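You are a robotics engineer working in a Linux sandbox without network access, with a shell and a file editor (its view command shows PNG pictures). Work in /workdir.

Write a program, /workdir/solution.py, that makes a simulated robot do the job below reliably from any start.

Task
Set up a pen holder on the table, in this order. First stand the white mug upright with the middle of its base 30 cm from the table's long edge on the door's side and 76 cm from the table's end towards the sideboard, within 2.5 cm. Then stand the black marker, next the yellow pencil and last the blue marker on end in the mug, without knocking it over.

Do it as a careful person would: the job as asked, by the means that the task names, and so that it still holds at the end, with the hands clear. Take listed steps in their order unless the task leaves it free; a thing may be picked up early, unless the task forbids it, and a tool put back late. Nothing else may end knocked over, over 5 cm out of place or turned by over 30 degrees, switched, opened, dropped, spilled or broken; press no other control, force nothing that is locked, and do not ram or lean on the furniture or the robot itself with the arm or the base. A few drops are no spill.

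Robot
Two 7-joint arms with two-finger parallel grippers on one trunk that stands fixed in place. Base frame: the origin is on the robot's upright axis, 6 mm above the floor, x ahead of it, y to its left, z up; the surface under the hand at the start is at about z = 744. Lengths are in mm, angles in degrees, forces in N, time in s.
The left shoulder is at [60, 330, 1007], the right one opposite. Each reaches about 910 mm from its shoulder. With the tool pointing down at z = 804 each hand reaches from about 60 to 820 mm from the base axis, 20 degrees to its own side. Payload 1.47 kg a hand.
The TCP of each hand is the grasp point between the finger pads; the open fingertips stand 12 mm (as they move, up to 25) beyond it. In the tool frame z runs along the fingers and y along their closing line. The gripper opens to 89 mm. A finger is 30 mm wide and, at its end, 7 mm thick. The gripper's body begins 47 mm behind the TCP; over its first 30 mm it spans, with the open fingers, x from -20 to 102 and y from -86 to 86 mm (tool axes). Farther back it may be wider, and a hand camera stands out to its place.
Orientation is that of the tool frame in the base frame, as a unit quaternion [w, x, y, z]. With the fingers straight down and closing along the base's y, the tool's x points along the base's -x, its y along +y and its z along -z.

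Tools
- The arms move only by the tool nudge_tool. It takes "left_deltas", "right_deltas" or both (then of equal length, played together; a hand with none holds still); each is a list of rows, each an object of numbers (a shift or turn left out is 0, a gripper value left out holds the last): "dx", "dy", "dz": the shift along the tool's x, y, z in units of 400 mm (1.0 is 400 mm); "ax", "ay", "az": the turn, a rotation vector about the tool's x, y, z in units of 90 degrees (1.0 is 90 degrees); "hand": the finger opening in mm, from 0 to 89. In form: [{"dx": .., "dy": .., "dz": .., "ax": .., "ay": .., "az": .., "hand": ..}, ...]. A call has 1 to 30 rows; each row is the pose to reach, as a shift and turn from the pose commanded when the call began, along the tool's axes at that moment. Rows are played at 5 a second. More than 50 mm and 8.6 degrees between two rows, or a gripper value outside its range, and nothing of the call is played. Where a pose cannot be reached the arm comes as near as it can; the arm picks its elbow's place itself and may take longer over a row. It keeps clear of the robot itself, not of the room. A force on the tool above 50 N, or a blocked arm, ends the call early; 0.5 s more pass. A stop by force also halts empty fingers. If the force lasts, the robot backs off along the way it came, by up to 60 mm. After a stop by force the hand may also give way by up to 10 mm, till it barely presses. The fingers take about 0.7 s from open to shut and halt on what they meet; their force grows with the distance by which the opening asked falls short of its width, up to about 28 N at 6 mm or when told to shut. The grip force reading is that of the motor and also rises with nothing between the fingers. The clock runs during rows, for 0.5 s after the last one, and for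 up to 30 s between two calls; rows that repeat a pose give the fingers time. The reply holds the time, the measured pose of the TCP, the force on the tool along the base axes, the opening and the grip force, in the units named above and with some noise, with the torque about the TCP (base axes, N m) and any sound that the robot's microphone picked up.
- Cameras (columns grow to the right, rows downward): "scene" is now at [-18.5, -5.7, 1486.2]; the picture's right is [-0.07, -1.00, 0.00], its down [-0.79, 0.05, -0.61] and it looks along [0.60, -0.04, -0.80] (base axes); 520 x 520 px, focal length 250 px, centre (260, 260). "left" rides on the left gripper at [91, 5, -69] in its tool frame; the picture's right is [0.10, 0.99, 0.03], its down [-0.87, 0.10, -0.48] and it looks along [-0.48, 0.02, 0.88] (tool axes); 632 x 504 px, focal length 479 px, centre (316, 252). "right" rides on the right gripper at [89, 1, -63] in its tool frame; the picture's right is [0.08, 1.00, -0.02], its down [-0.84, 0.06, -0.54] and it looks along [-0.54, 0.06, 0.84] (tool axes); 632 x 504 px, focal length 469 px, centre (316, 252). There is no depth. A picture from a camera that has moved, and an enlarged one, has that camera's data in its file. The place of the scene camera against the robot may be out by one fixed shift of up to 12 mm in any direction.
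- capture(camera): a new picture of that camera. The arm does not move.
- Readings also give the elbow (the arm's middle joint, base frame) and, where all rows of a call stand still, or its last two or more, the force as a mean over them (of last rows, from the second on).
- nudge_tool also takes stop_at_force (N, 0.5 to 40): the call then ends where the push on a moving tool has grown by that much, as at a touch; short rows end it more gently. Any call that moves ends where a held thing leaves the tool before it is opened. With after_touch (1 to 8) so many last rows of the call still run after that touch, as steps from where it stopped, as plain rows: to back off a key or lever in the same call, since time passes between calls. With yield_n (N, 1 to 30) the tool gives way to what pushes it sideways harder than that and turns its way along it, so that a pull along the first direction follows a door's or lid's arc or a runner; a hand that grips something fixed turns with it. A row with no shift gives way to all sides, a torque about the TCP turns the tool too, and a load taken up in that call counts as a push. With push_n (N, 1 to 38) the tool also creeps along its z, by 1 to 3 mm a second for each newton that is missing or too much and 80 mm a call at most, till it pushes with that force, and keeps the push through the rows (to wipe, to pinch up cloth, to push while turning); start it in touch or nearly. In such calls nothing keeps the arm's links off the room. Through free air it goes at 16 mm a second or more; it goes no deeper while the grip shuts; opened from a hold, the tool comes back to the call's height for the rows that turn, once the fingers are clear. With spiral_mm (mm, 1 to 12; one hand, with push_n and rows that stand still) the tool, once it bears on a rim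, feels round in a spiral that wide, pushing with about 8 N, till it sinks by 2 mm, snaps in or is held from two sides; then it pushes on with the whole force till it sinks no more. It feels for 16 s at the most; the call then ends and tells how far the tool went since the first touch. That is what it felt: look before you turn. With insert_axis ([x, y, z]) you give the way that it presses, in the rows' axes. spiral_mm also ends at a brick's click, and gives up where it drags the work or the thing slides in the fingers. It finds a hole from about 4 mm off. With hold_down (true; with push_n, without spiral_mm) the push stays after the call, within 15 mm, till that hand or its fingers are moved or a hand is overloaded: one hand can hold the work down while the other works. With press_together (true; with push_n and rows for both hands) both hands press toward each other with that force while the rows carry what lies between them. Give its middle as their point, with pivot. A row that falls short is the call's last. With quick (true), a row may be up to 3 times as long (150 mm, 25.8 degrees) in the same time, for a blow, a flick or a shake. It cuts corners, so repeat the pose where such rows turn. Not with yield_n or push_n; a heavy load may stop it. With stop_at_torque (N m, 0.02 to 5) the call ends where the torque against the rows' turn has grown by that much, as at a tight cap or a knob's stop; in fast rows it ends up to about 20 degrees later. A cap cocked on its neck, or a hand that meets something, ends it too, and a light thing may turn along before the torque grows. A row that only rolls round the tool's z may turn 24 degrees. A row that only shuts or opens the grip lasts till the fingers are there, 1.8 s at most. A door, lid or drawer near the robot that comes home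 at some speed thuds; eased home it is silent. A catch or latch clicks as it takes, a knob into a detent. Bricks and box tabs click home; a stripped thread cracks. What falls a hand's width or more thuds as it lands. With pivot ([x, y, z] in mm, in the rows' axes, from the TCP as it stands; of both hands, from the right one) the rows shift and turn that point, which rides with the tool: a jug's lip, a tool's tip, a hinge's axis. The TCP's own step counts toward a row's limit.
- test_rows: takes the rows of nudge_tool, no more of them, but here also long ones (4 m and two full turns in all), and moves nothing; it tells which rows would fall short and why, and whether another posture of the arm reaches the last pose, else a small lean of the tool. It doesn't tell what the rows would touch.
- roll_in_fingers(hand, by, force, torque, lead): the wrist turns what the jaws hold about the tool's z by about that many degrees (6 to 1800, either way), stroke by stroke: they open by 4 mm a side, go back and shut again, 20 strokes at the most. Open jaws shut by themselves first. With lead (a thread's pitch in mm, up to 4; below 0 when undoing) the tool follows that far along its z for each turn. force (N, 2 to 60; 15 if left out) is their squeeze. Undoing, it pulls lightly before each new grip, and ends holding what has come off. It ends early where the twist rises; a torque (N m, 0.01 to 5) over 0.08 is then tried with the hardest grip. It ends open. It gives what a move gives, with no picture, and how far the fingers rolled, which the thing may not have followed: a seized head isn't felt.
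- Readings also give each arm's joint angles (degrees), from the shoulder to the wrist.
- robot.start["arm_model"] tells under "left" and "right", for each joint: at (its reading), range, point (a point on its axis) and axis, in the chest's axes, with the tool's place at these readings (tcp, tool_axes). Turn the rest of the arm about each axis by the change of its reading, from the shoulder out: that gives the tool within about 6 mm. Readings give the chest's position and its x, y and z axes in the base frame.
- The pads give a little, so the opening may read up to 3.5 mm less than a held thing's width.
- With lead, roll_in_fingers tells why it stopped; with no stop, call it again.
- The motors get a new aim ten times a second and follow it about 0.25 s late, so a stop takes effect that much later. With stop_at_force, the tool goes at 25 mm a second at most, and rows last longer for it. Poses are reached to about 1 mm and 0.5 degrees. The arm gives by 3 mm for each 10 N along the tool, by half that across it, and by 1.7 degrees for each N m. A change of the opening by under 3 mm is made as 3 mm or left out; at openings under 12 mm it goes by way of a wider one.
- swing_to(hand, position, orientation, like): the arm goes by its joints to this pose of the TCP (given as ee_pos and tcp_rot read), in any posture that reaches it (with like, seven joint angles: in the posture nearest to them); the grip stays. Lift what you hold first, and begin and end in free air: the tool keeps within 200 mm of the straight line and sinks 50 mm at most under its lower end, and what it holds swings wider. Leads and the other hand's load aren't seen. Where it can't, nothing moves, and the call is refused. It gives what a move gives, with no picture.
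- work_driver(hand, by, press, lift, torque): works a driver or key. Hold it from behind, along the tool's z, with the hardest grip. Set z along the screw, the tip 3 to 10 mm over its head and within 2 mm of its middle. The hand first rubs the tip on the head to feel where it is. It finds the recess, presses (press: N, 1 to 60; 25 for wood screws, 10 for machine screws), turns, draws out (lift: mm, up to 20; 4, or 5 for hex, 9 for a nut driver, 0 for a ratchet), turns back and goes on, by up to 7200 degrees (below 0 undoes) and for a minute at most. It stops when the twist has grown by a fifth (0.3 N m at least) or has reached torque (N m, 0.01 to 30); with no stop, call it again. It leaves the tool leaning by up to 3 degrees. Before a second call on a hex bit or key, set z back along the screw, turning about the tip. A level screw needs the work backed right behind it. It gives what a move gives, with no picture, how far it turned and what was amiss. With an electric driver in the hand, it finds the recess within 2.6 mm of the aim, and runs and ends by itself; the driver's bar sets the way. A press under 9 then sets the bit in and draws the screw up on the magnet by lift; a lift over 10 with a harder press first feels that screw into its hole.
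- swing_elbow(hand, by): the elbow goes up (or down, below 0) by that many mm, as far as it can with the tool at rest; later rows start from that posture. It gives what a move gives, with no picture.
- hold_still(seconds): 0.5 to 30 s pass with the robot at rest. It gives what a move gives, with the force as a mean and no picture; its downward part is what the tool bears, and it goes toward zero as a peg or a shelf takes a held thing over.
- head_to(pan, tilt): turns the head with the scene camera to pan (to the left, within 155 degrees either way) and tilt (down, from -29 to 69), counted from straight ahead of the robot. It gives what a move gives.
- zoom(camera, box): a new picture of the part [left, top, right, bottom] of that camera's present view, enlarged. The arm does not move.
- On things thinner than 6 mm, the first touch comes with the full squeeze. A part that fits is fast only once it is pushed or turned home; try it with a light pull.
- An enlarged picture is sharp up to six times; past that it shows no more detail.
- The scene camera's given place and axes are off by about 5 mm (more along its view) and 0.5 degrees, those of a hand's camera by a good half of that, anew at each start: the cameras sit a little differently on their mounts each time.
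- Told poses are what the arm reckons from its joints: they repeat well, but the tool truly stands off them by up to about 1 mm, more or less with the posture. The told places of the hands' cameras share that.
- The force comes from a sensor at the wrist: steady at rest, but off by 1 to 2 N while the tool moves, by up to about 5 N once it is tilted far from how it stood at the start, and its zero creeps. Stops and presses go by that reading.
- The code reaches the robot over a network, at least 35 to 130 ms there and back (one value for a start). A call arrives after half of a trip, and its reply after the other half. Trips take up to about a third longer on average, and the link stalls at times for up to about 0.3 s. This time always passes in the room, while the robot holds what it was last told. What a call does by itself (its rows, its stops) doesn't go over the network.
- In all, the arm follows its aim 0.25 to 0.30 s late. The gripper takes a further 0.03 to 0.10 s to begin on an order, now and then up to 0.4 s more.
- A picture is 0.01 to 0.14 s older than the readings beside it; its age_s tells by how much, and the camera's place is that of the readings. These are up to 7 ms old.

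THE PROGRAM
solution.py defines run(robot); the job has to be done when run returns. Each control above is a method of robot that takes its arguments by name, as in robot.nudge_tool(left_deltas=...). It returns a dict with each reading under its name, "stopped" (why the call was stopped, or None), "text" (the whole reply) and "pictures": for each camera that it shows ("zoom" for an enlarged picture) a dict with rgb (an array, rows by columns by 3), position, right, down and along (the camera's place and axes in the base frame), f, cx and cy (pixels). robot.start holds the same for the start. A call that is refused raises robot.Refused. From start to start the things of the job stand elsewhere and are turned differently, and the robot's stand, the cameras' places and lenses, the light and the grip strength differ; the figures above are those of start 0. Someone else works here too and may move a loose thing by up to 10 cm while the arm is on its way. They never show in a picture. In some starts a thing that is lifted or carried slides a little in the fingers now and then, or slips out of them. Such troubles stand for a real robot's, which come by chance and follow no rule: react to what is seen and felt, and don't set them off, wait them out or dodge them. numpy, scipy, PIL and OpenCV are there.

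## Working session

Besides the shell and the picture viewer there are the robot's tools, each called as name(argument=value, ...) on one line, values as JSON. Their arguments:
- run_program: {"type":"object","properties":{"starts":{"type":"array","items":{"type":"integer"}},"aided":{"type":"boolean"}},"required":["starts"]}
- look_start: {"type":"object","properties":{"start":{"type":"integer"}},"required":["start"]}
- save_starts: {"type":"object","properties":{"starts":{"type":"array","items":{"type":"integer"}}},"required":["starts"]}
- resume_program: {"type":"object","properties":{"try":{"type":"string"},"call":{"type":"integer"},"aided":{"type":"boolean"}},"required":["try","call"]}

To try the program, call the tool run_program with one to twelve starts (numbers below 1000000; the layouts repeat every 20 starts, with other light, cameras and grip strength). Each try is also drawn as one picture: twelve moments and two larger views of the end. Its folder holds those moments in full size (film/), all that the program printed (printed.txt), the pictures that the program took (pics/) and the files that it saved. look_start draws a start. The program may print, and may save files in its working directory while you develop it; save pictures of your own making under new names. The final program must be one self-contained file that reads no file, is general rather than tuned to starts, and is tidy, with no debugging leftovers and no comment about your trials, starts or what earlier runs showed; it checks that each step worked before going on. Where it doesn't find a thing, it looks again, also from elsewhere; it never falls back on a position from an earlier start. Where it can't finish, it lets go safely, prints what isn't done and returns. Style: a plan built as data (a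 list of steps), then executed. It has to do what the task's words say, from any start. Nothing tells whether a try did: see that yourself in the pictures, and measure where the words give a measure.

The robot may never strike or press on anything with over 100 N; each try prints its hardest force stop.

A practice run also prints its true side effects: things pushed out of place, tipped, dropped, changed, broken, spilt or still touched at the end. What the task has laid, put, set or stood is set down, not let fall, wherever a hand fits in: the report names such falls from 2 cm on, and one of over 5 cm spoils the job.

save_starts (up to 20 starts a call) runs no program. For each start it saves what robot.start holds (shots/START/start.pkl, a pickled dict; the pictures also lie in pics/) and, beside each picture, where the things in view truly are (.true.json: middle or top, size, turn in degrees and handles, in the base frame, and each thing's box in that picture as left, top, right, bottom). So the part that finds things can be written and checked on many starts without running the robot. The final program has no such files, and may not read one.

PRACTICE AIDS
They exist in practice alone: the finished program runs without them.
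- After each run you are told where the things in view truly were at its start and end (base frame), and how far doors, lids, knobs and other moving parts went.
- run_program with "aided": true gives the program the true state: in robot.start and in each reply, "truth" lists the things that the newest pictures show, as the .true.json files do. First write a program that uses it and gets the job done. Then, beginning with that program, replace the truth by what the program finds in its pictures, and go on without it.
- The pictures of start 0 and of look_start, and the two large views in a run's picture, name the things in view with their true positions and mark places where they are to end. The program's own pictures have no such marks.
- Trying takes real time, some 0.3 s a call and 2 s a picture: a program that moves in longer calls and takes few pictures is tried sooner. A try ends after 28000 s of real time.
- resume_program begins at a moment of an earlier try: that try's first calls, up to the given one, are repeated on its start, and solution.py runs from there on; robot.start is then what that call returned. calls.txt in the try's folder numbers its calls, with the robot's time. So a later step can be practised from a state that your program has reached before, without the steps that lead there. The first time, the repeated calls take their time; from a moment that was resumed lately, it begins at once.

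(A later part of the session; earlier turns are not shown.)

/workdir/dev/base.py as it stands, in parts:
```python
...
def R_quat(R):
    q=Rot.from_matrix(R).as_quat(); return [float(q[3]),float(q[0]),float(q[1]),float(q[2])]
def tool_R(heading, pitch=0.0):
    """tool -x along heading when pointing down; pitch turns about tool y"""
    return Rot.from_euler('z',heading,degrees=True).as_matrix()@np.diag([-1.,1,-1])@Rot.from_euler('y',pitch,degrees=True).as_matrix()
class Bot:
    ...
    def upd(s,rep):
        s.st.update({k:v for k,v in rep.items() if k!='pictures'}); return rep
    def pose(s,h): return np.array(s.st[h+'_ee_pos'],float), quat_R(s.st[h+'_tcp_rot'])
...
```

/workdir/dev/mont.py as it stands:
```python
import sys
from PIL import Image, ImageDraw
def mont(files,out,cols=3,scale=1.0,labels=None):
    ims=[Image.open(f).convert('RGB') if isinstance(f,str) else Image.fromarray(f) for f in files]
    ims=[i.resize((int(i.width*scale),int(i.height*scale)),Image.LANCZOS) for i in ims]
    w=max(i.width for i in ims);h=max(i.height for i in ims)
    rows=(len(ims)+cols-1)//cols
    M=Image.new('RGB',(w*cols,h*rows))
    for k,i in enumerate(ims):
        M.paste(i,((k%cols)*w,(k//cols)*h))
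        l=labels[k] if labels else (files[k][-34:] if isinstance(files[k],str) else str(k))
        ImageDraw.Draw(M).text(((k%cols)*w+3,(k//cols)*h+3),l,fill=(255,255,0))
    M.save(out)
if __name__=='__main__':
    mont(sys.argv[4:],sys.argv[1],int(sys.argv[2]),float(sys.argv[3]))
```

```bash
cd /workdir && ls runs/003_start0 runs/003_start0/pics runs/003_start0/film; cut -c1-260 runs/003_start0/printed.txt | grep -v '^move left \[480 110 780' | grep -v -E '^(right|left)_(ee|tcp|mom|elb|joint|gripper|contact)|^chest|^head' | head -60; python3 dev/mont.py dev/m1.png 4 0.8 runs/003_start0/pics/*.png
```

```text
runs/003_start0:
calls.txt
film
film.png
l0.pkl
l30.pkl
pics
printed.txt
r0.pkl
r1.pkl
r2.pkl
r3.pkl
s0.pkl
s1.pkl
s3.pkl
solution.py

runs/003_start0/film:
00_0s.png
01_8s.png
02_15s.png
03_23s.png
04_29s.png
05_36s.png
06_41s.png
07_46s.png
08_52s.png
09_63s.png
10_63s.png
11_63s.png

runs/003_start0/pics:
000_left.json
000_left.png
000_right.json
000_right.png
000_scene.json
000_scene.png
010_scene.json
010_scene.png
011_zoom.json
011_zoom.png
012_right.json
012_right.png
013_zoom.json
013_zoom.png
030_left.json
030_left.png
043_left.json
043_left.png
048_right.json
048_right.png
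051_right.json
051_right.png
052_scene.json
052_scene.png
['Refused', 'start']
dict_keys(['stopped', 'text', 'time', 'left_ee_pos', 'left_tcp_rot', 'left_contact_force', 'left_moment', 'left_gripper_width', 'left_gripper_force', 'left_joint angles', 'left_elbow', 'right_ee_pos', 'right_tcp_rot', 'right_contact_force', 'right_moment', 'ri
dict_keys(['stopped', 'text', 'time', 'left_ee_pos', 'left_tcp_rot', 'left_contact_force', 'left_moment', 'left_gripper_width', 'left_gripper_force', 'left_joint angles', 'left_elbow', 'right_ee_pos', 'right_tcp_rot', 'right_contact_force', 'right_moment', 'ri
dict_keys(['stopped', 'text', 'time', 'left_ee_pos', 'left_tcp_rot', 'left_contact_force', 'left_moment', 'left_gripper_width', 'left_gripper_force', 'left_joint angles', 'left_elbow', 'right_ee_pos', 'right_tcp_rot', 'right_contact_force', 'right_moment', 'ri
dict_keys(['stopped', 'text', 'time', 'left_ee_pos', 'left_tcp_rot', 'left_contact_force', 'left_moment', 'left_gripper_width', 'left_gripper_force', 'left_joint angles', 'left_elbow', 'right_ee_pos', 'right_tcp_rot', 'right_contact_force', 'right_moment', 'ri
time: 12.4
move left [ 400  520 1100] -> [400.8, 520.5, 1099.3] F [0.2, -0.4, -0.1] w 88.8 q [56.2, -45.0, -55.4, 109.5, -35.8, 98.2, -175.5] t 15.1 None []
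time: 15.1
left joints allow a turn about the tool's z of: [30.0, -360.0]
move right [ 400 -700 1100] -> [398.4, -670.2, 1102.7] F [-0.2, -0.3, -0.3] w 88.8 q [95.2, -85.7, -36.2, 86.1, -87.8, 143.8, -175.5] t 17.9 None []
{'position': array([-1.7300e+01, -1.0000e-01,  1.4873e+03]), 'right': array([-7.e-04, -1.e+00,  0.e+00]), 'down': array([-7.874e-01,  6.000e-04, -6.165e-01]), 'along': array([ 6.165e-01, -4.000e-04, -7.874e-01]), 'f': 499.8, 'cx': 260.0, 'cy': 300.0, 'age_s': 
2.00 times; it has an f, cx and cy of its own
{'position': array([ 308.8, -668.6, 1165.8]), 'right': array([-0.0844,  0.9962,  0.021 ]), 'down': array([0.836 , 0.0593, 0.5455]), 'along': array([ 0.5421,  0.0636, -0.8378]), 'f': 937.8, 'cx': 632.0, 'cy': 0.0, 'age_s': 0.043, 'rgb': (504, 632, 3)}
move left [480 110 850] -> [479.3, 109.8, 850.3] F [0.0, 0.1, 0.2] w 88.8 q [141.4, -27.6, -109.6, 123.5, -33.6, 52.0, -128.2] t 21.2 None []
move left [480 110 745] -> [480.4, 110.7, 756.8] F [0.2, 0.1, 0.2] w 88.8 q [153.0, -37.5, -125.1, 124.6, -47.7, 42.2, -119.5] t 26.8 stopped in row 14 (left hand): the force on the tool changed by as much as was asked; the commanded pose now lies on the row's
move left [480 110 745] -> [480.4, 109.3, 765.5] F [0.1, 0.4, 1.0] w 60.1 q [151.5, -37.1, -123.0, 124.6, -47.2, 43.4, -119.6] t 31.7 stopped in row 10 (left hand): the force on the tool changed by as much as was asked; the commanded pose now lies on the row's
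move left [480 110 745] -> [480.3, 109.2, 768.4] F [-0.3, 0.4, 0.4] w 39.9 q [150.9, -37.5, -122.0, 124.1, -47.1, 44.7, -119.7] t 35.6 stopped in row 8 (left hand): the force on the tool changed by as much as was asked; the commanded pose now lies on the row's
move left [480 110 745] -> [480.2, 109.7, 769.4] F [-0.1, 0.1, 0.0] w 30.0 q [150.0, -37.8, -121.2, 124.4, -47.3, 44.7, -119.8] t 40.0 stopped in row 8 (left hand): the force on the tool changed by as much as was asked; the commanded pose now lies on the row's
time: 40.0
left joints allow a turn about the tool's z of: [60.0, -310.0]
stopped in row 8 (left hand): the force on the tool changed by as much as was asked; the commanded pose now lies on the row's line, as far along as the tool got
move left [480 110 745] -> [480.1, 109.5, 769.5] F [0.2, 0.1, 0.3] w 19.9 q [150.0, -38.1, -120.9, 124.1, -48.0, 45.4, -119.3] t 44.0 stopped in row 8 (left hand): the force on the tool changed by as much as was asked; the commanded pose now lies on the row's 
move left [480 110 745] -> [480.1, 108.9, 769.4] F [-0.2, 0.2, 0.5] w 8.0 q [149.8, -38.4, -120.6, 124.1, -48.5, 45.5, -118.4] t 48.6 stopped in row 8 (left hand): the force on the tool changed by as much as was asked; the commanded pose now lies on the row's 
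move left [480 110 745] -> [479.9, 109.8, 768.8] F [-0.1, 0.2, 0.3] w 0.0 q [149.3, -38.8, -120.3, 124.2, -49.1, 45.5, -118.6] t 52.4 stopped in row 8 (left hand): the force on the tool changed by as much as was asked; the commanded pose now lies on the row's 
move left [480 110 850] -> [479.9, 111.5, 849.2] F [0.0, 0.4, 0.0] w 30.0 q [138.7, -30.8, -106.4, 123.6, -37.9, 53.2, -125.5] t 53.6 None []
move right [ 480 -250  950] -> [480.2, -251.2, 949.6] F [0.1, -0.2, -0.2] w 88.8 q [120.1, -89.2, -61.2, 120.2, -73.9, 114.1, -25.9] t 57.5 None []
move right [ 480 -130  900] -> [479.4, -129.6, 900.1] F [-1.4, 1.8, -0.1] w 88.8 q [100.7, -111.1, -88.2, 133.9, -66.0, 58.6, -43.5] t 59.9 None []
move left [480 110 850] -> [480.2, 110.5, 849.9] F [0.0, 0.4, 0.2] w 30.0 q [139.6, -97.6, -72.6, 118.4, -88.6, 109.1, -175.2] t 62.9 None []
```

View /workdir/dev/m1.png

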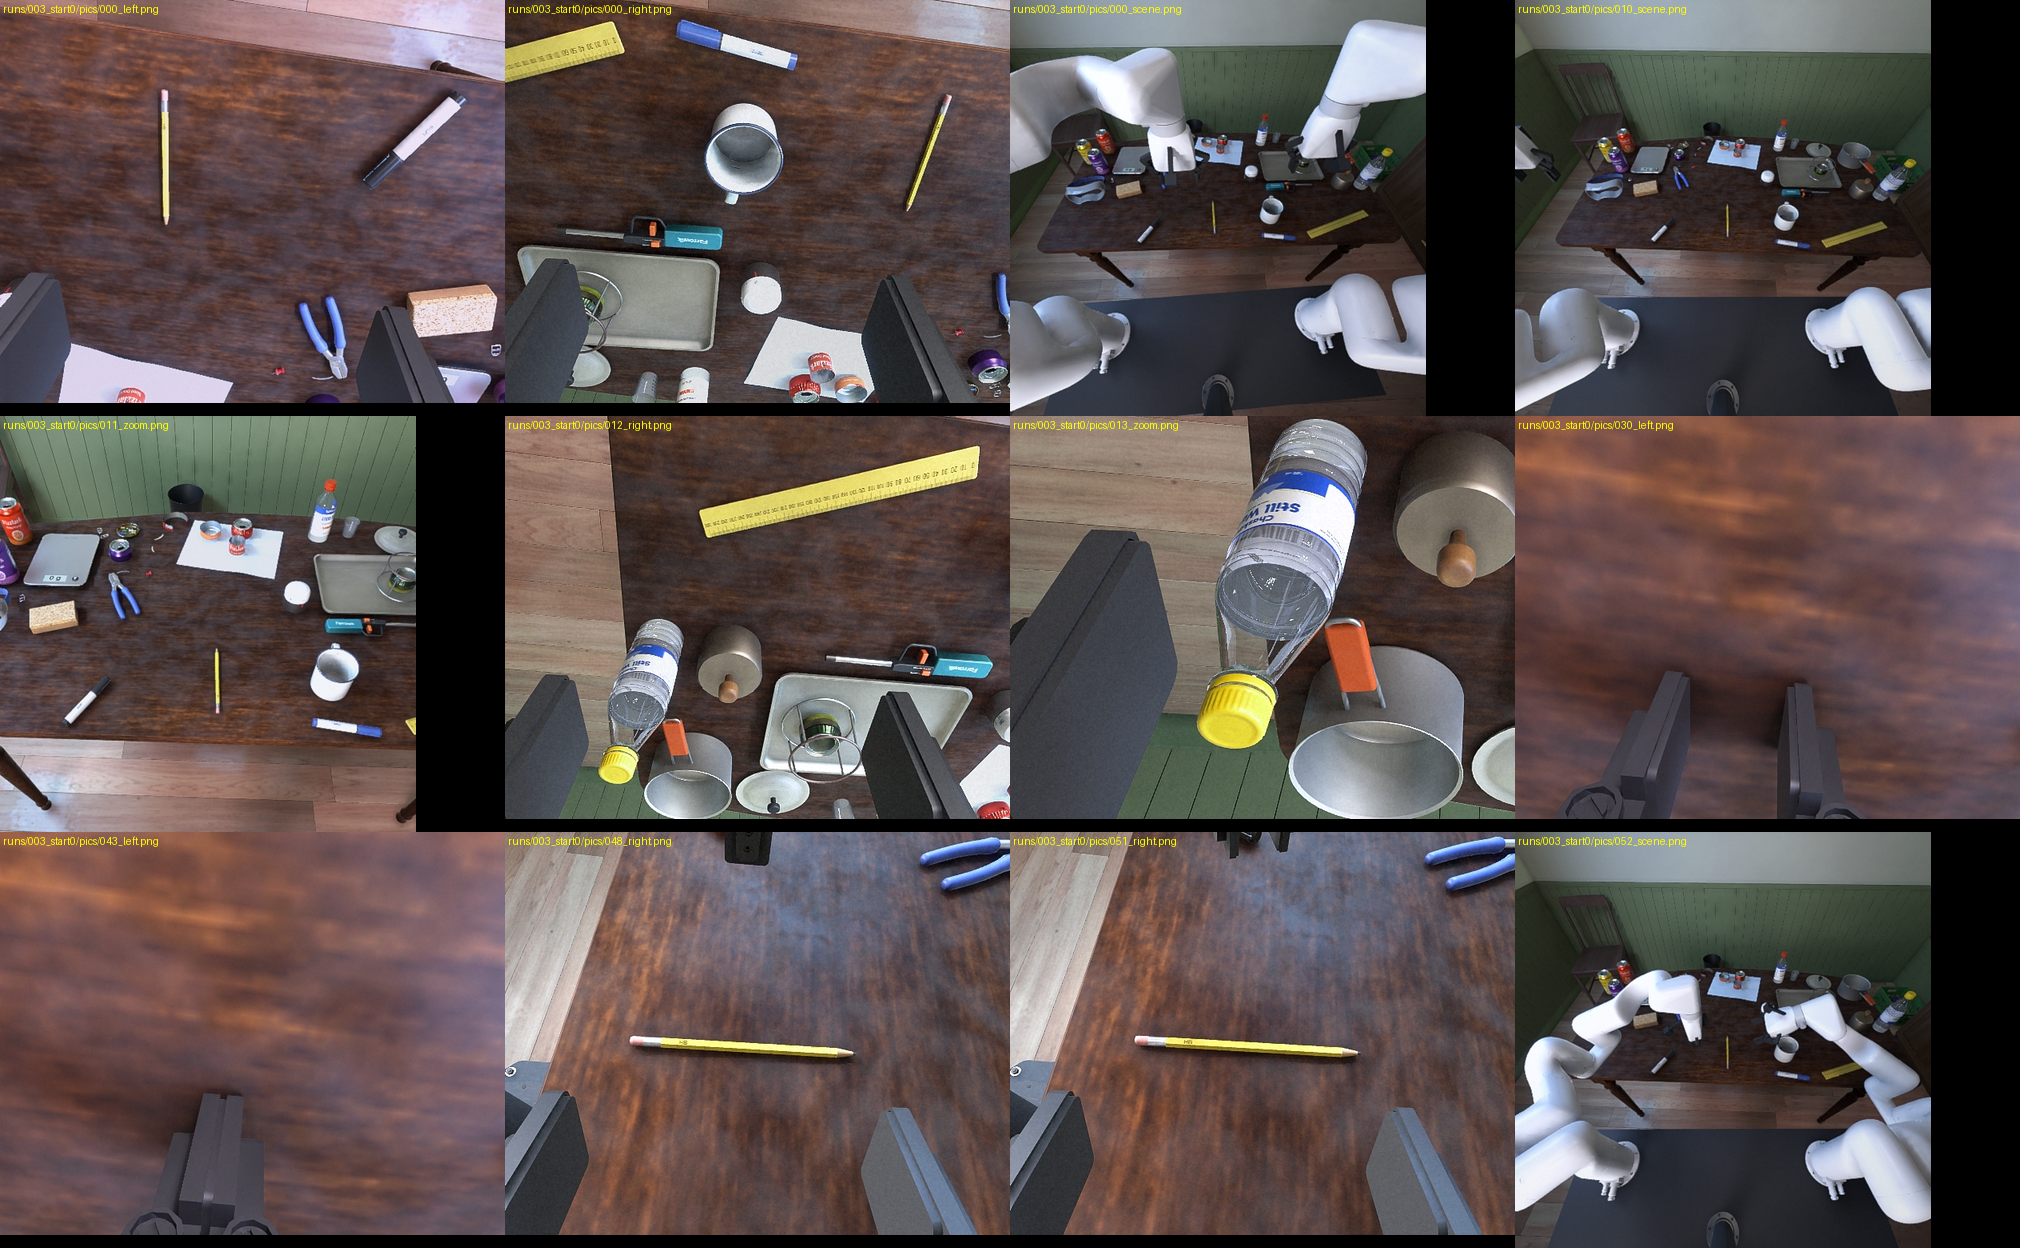

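View /workdir/runs/002_start2/pics/000_scene.png

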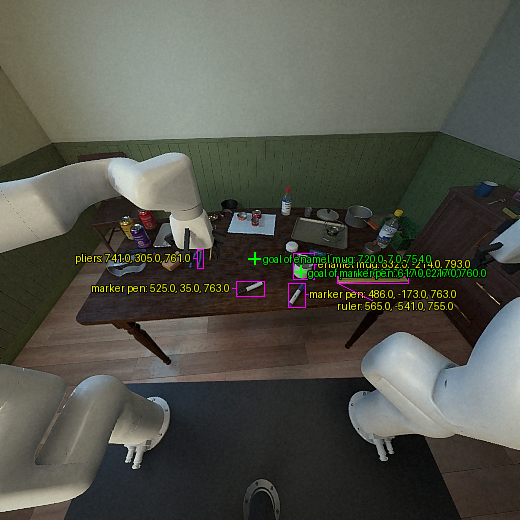

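View /workdir/runs/003_start0/film.png

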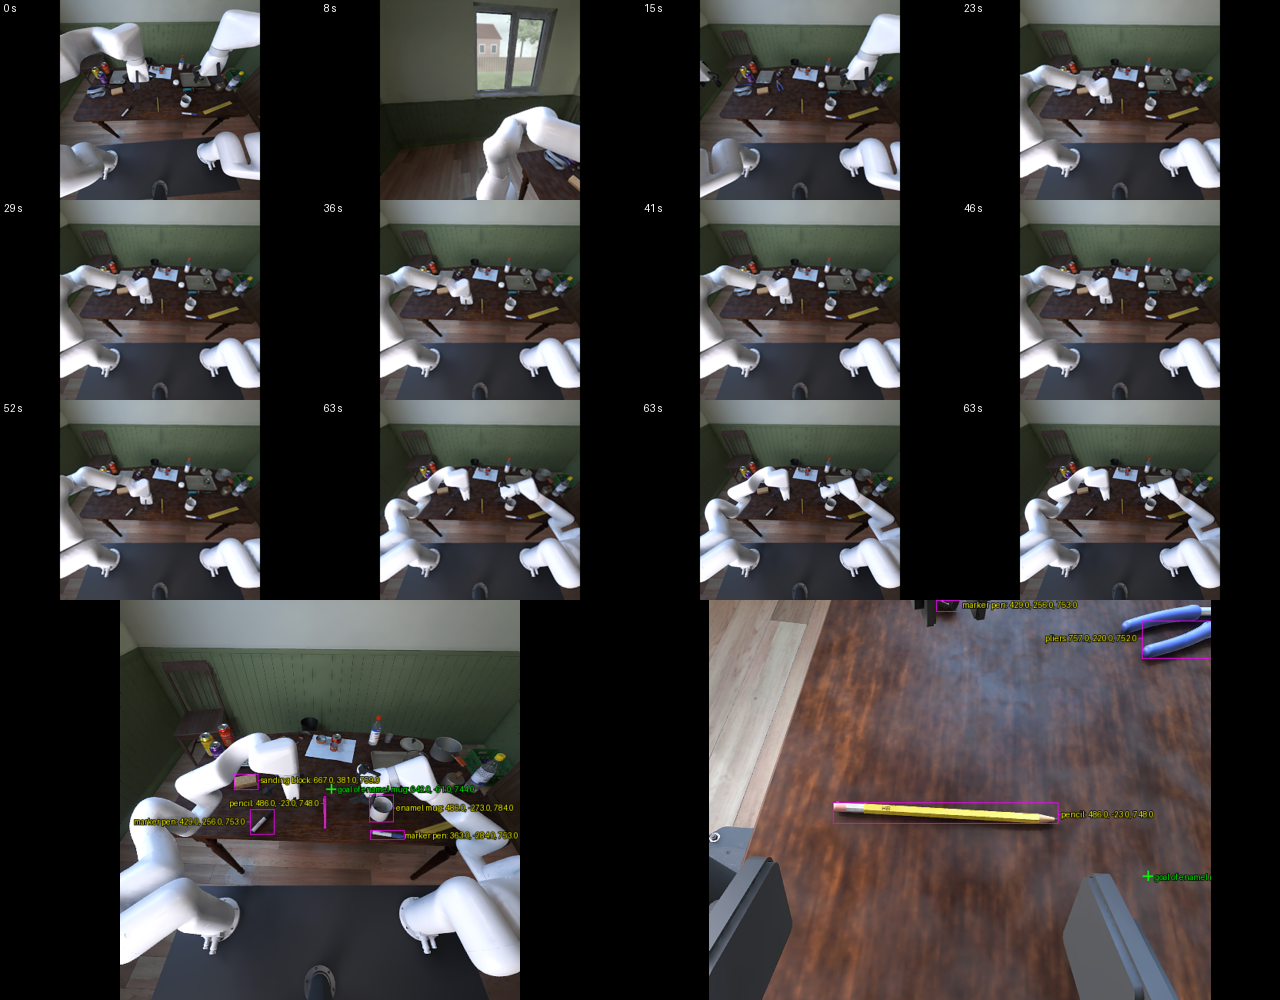

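```bash
cd /workdir && head -12 runs/003_start0/calls.txt | cut -c1-200; python3 -c "
import pickle
p,st=pickle.load(open('runs/003_start0/s0.pkl','rb'))
print([k for k in st])
for f in ['s0','r0','r2']:
  p,st=pickle.load(open('runs/003_start0/%s.pkl'%f,'rb'))
  print([t['name'] for t in st['truth']])
"
```

```text
1 2.8 s head_to
2 4.7 s head_to
3 7.7 s head_to
4 9.6 s head_to
5 12.4 s head_to
6 15.1 s nudge_tool
7 17.9 s nudge_tool
8 18.0 s capture
9 18.1 s zoom
10 18.2 s capture
11 18.4 s zoom
12 21.2 s nudge_tool
['stopped', 'text', 'time', 'left_ee_pos', 'left_tcp_rot', 'left_contact_force', 'left_moment', 'left_gripper_width', 'left_gripper_force', 'left_joint angles', 'left_elbow', 'right_ee_pos', 'right_tcp_rot', 'right_contact_force', 'right_moment', 'right_gripper_width', 'right_gripper_force', 'right_joint angles', 'right_elbow', 'chest position', 'chest axes', 'head pan, tilt', 'truth', 'pictures', 'arm_model', "left joints allow a turn about the tool's z of", 'right hand out of reach, approached as far as the arm can', "right joints allow a turn about the tool's z of", 'taken']
['enamel mug', 'table top', 'marker pen', 'pencil', 'marker pen', 'lid', 'water bottle', 'ruler', 'snuffer cup', 'safety goggles']
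['enamel mug', 'table top', 'marker pen', 'pencil', 'marker pen', 'lid', 'water bottle', 'ruler', 'snuffer cup', 'safety goggles']
['enamel mug', 'table top', 'marker pen', 'pencil', 'marker pen', 'dial', 'kitchen timer', 'pliers', 'long gas lighter', 'sanding block']
```

```bash
cd /workdir && cat > dev/kin.py <<'E'
def turn(axis, degrees):
    return cv2.Rodrigues(np.asarray(axis, float) * np.radians(degrees))[0]

class Chain:
    def __init__(self, start, hand):
        m = start["arm_model"][hand]
        chest, axes = np.array(start["chest position"]), np.array(start["chest axes"])
        self.at = np.array(m["at"]); self.low, self.high = np.array(m["range"]).T
        self.points = np.array(m["point"]) @ axes + chest
        self.axes = np.array(m["axis"]) @ axes
        self.axes /= np.linalg.norm(self.axes,axis=1)[:,None]
        self.tcp = np.array(m["tcp"]) @ axes + chest
        self.tool = Rot.from_matrix((np.array(m["tool_axes"]) @ axes).T).as_matrix()
    def forward(self, q):
        R, t = np.eye(3), np.zeros(3)
        pts, axs = np.zeros((7,3)), np.zeros((7,3))
        for i in range(7):
            pts[i], axs[i] = R @ self.points[i] + t, R @ self.axes[i]
            R = R @ turn(self.axes[i], q[i] - self.at[i])
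            t = pts[i] - R @ self.points[i]
        return R @ self.tcp + t, R @ self.tool, pts, axs
    def solve(self, p, R, seed, margin=8):
        q = np.array(seed, float)
        for it in range(60):
            tcp, tool, pts, axs = self.forward(q)
            err = np.r_[p - tcp, 300 * cv2.Rodrigues(R @ tool.T)[0].ravel()]
            J = np.vstack([np.cross(axs, tcp - pts).T, 300 * axs.T])
            over = np.clip(q, self.low + margin, self.high - margin) - q
            w = np.where(over != 0, 60., 0.); w[2] = 4.; over[2] = -q[2]
            dq = np.degrees(np.linalg.solve(J.T @ J + np.diag(w**2 + 4 + .3*err@err), J.T @ err + w**2 * np.radians(over)))
            q += dq * min(1, 20 / max(np.abs(dq).max(),1e-9))
            if np.abs(dq).max() < .05: break
        ok = np.linalg.norm(err) < 1.5 and (q>self.low+2).all() and (q<self.high-2).all()
        return q if ok else None
    def seed(self,p,R,j5=0.):
        w = p - 200*R[:,2] - self.points[0]
        q = np.array([np.degrees(np.arctan2(w[1], w[0])) * np.sign(self.axes[0][2]), 0, 0, 70, j5, 70 if j5 else 70-np.degrees(np.arccos(-R[2,2])), 0.])
        tcp, tool, pts, axs = self.forward(q)
        q[6] = np.degrees(np.arctan2(np.cross(tool[:,1], R[:,1]) @ axs[6], tool[:,1] @ R[:,1]))
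        return q
E
cat dev/base.py dev/kin.py > dev/lib0.py; cat > dev/t1.py <<'E'
from lib0 import *
import time
np.set_printoptions(precision=0,suppress=True)
st=pickle.load(open('../shots/0/start.pkl','rb'))
c=Chain(st,'left')
print(c.forward([139.6, -97.6, -72.6, 118.4, -88.6, 109.1, -175.2])[0])
t=time.time()
for p in ([400,300,770],[800,250,770],[860,250,770],[780,0,770],[780,0,900],[450,-200,770]):
  for h in (0,90,180):
    R=tool_R(h); q=c.solve(np.array(p),R,c.seed(np.array(p),R)); print(p,h,q)
print(time.time()-t)
for g in (0,15,30,45):
  for h in (-90,-75,-60,-45,-30,-15,0,20):
    R=tool_R(h+180,90-g); p=np.array([660,0,855.]); out=[]
    for j5 in (0,90,-90):
        q=c.solve(p,R,c.seed(p,R,j5))
        out.append(None if q is None else f"{q} z{c.forward(q)[2][5,2]-744:.0f}")
    print(g,h,*out)
E
cd dev && python3 t1.py
```

```text
[480. 110. 849.]
[400, 300, 770] 0 [ -69.    4.   73.  155.  -10.   24. -168.]
[400, 300, 770] 90 [  5.   1.   0. 155.  -0.  24. -85.]
[400, 300, 770] 180 [  5.   1.  -0. 156.  -0.  24.   5.]
[800, 250, 770] 0 None
[800, 250, 770] 90 None
[800, 250, 770] 180 None
[860, 250, 770] 0 None
[860, 250, 770] 90 None
[860, 250, 770] 180 None
[780, 0, 770] 0 None
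[780, 0, 770] 90 None
[780, 0, 770] 180 None
[780, 0, 900] 0 None
[780, 0, 900] 90 None
[780, 0, 900] 180 None
[450, -200, 770] 0 [  54.   50.   -0.   76.    0.   54. -126.]
[450, -200, 770] 90 [ 54.  50.   0.  76.  -0.  54. -36.]
[450, -200, 770] 180 [54. 50. -0. 76.  0. 54. 54.]
0.16748285293579102
0 -90 None [   9.   57.    0.   82.   96.   84. -140.] z169 [  56.  107.  -85.   87. -167.  122.  -97.] z120
0 -75 [  8.  83.   0.  54. -73. -75.  41.] z54 [  11.   48.    0.   98.  113.   76. -149.] z176 [  70.  103.  -79.  103. -167.  111.  -98.] z121
0 -60 [ 12.  70.   0.  85. -51. -74.  19.] z39 [  16.   43.    0.  108.  132.   70. -159.] z182 [  81.   98.  -75.  113. -167.   94. -101.] z125
0 -45 [ 19.  64.   0.  99. -27. -75.   7.] z35 [  26.   39.   -4.  115.  155.   67. -167.] z185 [  89.   88.  -70.  116. -167.   74. -109.] z136
0 -30 [ 28.  63.   0. 104.  -2. -77.   0.] z35 None None
0 -15 [ 37.  64.  -0. 101.  23. -76.  -6.] z35 None [  28.   39.    7.  116. -160.   67.  167.] z185
0 0 [ 45.  68.  -0.  88.  47. -74. -17.] z38 [-25.  97.  74. 114. 167.  91. 102.] z126 [  41.   42.   -0.  110. -136.   69.  160.] z183
0 20 [ 50.  88.  -0.  41.  77. -75. -49.] z61 [-10. 104.  80. 101. 167. 113.  98.] z121 [  47.   50.   -0.   96. -109.   77.  148.] z175
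15 -90 None [  11.   50.    0.   85.   87.   72. -133.] z225 [  11.   50.    0.   85.   87.   72. -133.] z225
15 -75 [  7.  71.   0.  63. -86. -64.  48.] z125 [  14.   42.    0.   99.  103.   60. -140.] z231 [  14.   42.    0.   99.  103.   60. -140.] z231
15 -60 [ 10.  58.   0.  93. -60. -58.  25.] z108 [  19.   36.    0.  107.  124.   50. -149.] z238 [  84.  114.  -88.  114. -172.   91.  -82.] z163
15 -45 [ 18.  52.   0. 109. -31. -58.  10.] z102 [  24.   34.   -0.  111.  149.   43. -162.] z245 None
15 -30 [ 28.  50.   0. 114.  -2. -59.   1.] z101 None None
15 -15 [ 38.  52.  -0. 110.  26. -58.  -8.] z102 [100. 100. -81. 104. 167.  22. -69.] z148 [  33.   33.    0.  111. -154.   42.  164.] z246
15 0 [ 46.  57.  -0.  96.  55. -58. -22.] z107 None [  38.   36.   -0.  108. -128.   49.  151.] z239
15 20 [ 51.  75.  -0.  55.  90. -66. -53.] z131 [  44.   43.   -0.   97. -100.   62.  139.] z230 [  44.   43.   -0.   97. -100.   62.  139.] z230
30 -90 [  14.   45.    0.   86.   74.   61. -123.] z270 [  14.   45.    0.   86.   74.   61. -123.] z270 [  14.   45.    0.   86.   74.   61. -123.] z270
30 -75 [  18.   38.    0.   98.   89.   46. -126.] z273 [  18.   38.    0.   98.   89.   46. -126.] z273 [  18.   38.    0.   98.   89.   46. -126.] z273
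30 -60 [-29.  65.  55. 106. -58.  -8. -11.] z170 [  23.   34.    0.  103.  108.   33. -132.] z278 [  23.   34.    0.  103.  108.   33. -132.] z278
30 -45 [ 17.  43.   0. 110. -42. -38.  21.] z173 [  28.   33.   -0.  103.  134.   21. -145.] z288 None
30 -30 [ 28.  40.   0. 117.  -3. -37.   1.] z168 [  42.   34.  -13.  100.  167.   14. -161.] z297 [   5.   36.   24.  100. -167.   14.  153.] z293
30 -15 [ 39.  42.  -0. 112.  36. -37. -17.] z171 [  78.   53.  -52.   96.  167.    6. -122.] z269 [  29.   33.    0.  103. -139.   19.  148.] z290
30 0 [ 47.  49.  -0.  94.  74. -41. -41.] z185 [ 47.  49.  -0.  94.  74. -41. -41.] z185 [  34.   34.   -0.  104. -112.   31.  133.] z279
30 20 [ 40.  39.  -0.  96. -86.  49. 125.] z272 [ 40.  39.  -0.  96. -86.  49. 125.] z272 [ 40.  39.  -0.  96. -86.  49. 125.] z272
45 -90 [  18.   42.    0.   85.   57.   53. -108.] z302 [  18.   42.   -0.   85.   57.   53. -108.] z302 [  18.   42.    0.   85.   57.   53. -108.] z302
45 -75 [  22.   36.    0.   95.   66.   38. -104.] z299 [  22.   36.   -0.   95.   66.   38. -104.] z299 [  22.   36.    0.   95.   66.   38. -104.] z299
45 -60 [  26.   34.    0.  101.   76.   24. -100.] z295 [  26.   34.   -0.  101.   76.   24. -100.] z295 [  26.   34.    0.  101.   76.   24. -100.] z295
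45 -45 [ -5.  40.  30. 110. -36.  -6.   4.] z232 [ 32.  33.  -0. 102.  86.   9. -96.] z291 [  17.   43.    0.   83. -120.  -23.  101.] z296
45 -30 [ 27.  34.   0. 113. -10. -12.   8.] z232 [ 37.  36.  -0.  99.  91.  -5. -87.] z282 [ 20.  36.   0.  99. -90.  -7.  83.] z278
45 -15 [ 58.  39. -25. 109.  42.  -8. -15.] z233 [  40.   42.   -0.   85.  120.  -20. -103.] z298 [ 25.  34.   0. 102. -88.   7.  95.] z290
45 0 [ 30.  33.  -0. 101. -78.  21.  99.] z294 [ 30.  33.  -0. 101. -78.  21.  99.] z294 [ 30.  33.   0. 101. -78.  21.  99.] z294
45 20 [ 37.  37.  -0.  94. -65.  41. 105.] z299 [ 37.  37.  -0.  94. -65.  41. 105.] z299 [ 37.  37.   0.  94. -65.  41. 105.] z299
```

```bash
cd /workdir && cat >> dev/kin.py <<'E'
class Bot2(Bot):
    def __init__(s,robot):
        Bot.__init__(s,robot)
        s.ch={h:Chain(robot.start,h) for h in('left','right')}
        s.cam={}
        for h in s.ch:
            p,R=s.pose(h); c=robot.start['pictures'][h]
            s.cam[h]=(R.T@(c['position']-p), Rot.from_matrix(R.T@np.c_[c['right'],c['down'],c['along']]).as_matrix())
    def swing(s,h,p,R,j5=0,seed=None):
        p=np.array(p,float); c=s.ch[h]
        q=c.solve(p,R,c.seed(p,R,j5) if seed is None else seed)
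        if q is None: print('no ik',h,p); raise RuntimeError
        t0=s.st['time']
        try: rep=s.upd(s.r.swing_to(hand=h,position=p.tolist(),orientation=R_quat(R),like=q.tolist()))
        except s.r.Refused as e:
            print('refused',e); raise
        print('swing',h,np.round(p,1),np.round(q),'->',rep[h+'_ee_pos'],'q',rep[h+'_joint angles'],'dt',round(rep['time']-t0,1),rep['stopped'])
        return rep
    def view(s,h,xyz,heading):
        C=turn([0,0,1],heading)@np.array([[0,-1,0],[-1,0,0],[0,0,-1.]])
        t,Rc=s.cam[h]; R=C@Rc.T
        return s.swing(h,np.array(xyz)-R@t,R)
E
cat dev/base.py dev/kin.py > dev/lib0.py; cp dev/lib0.py solution.py; cat >> solution.py <<'E'
def run(robot):
    b=Bot2(robot)
    b.upd(robot.head_to(pan=0,tilt=52))
    b.view('right',[450,-680,1150],-30)
    b.swing('left',[280,600,1060],tool_R(180+50))
    robot.capture(camera='right')
    p=list(robot.capture(camera='scene')['pictures'].values())[0]
    f=p['f']
    for u in (-0.3,0.3):
        robot.zoom(camera='scene',box=[int(260+f*(u-.36)),int(260-f*.38),int(260+f*(u+.36)),int(260+f*.34)])
    b.view('left',[520,230,1130],0)
    robot.capture(camera='left')
    b.view('right',[520,-200,1130],0)
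    robot.capture(camera='right')
    pickle.dump(robot.start['truth'],open('truth.pkl','wb'))
E
```

```text
(no output)
```

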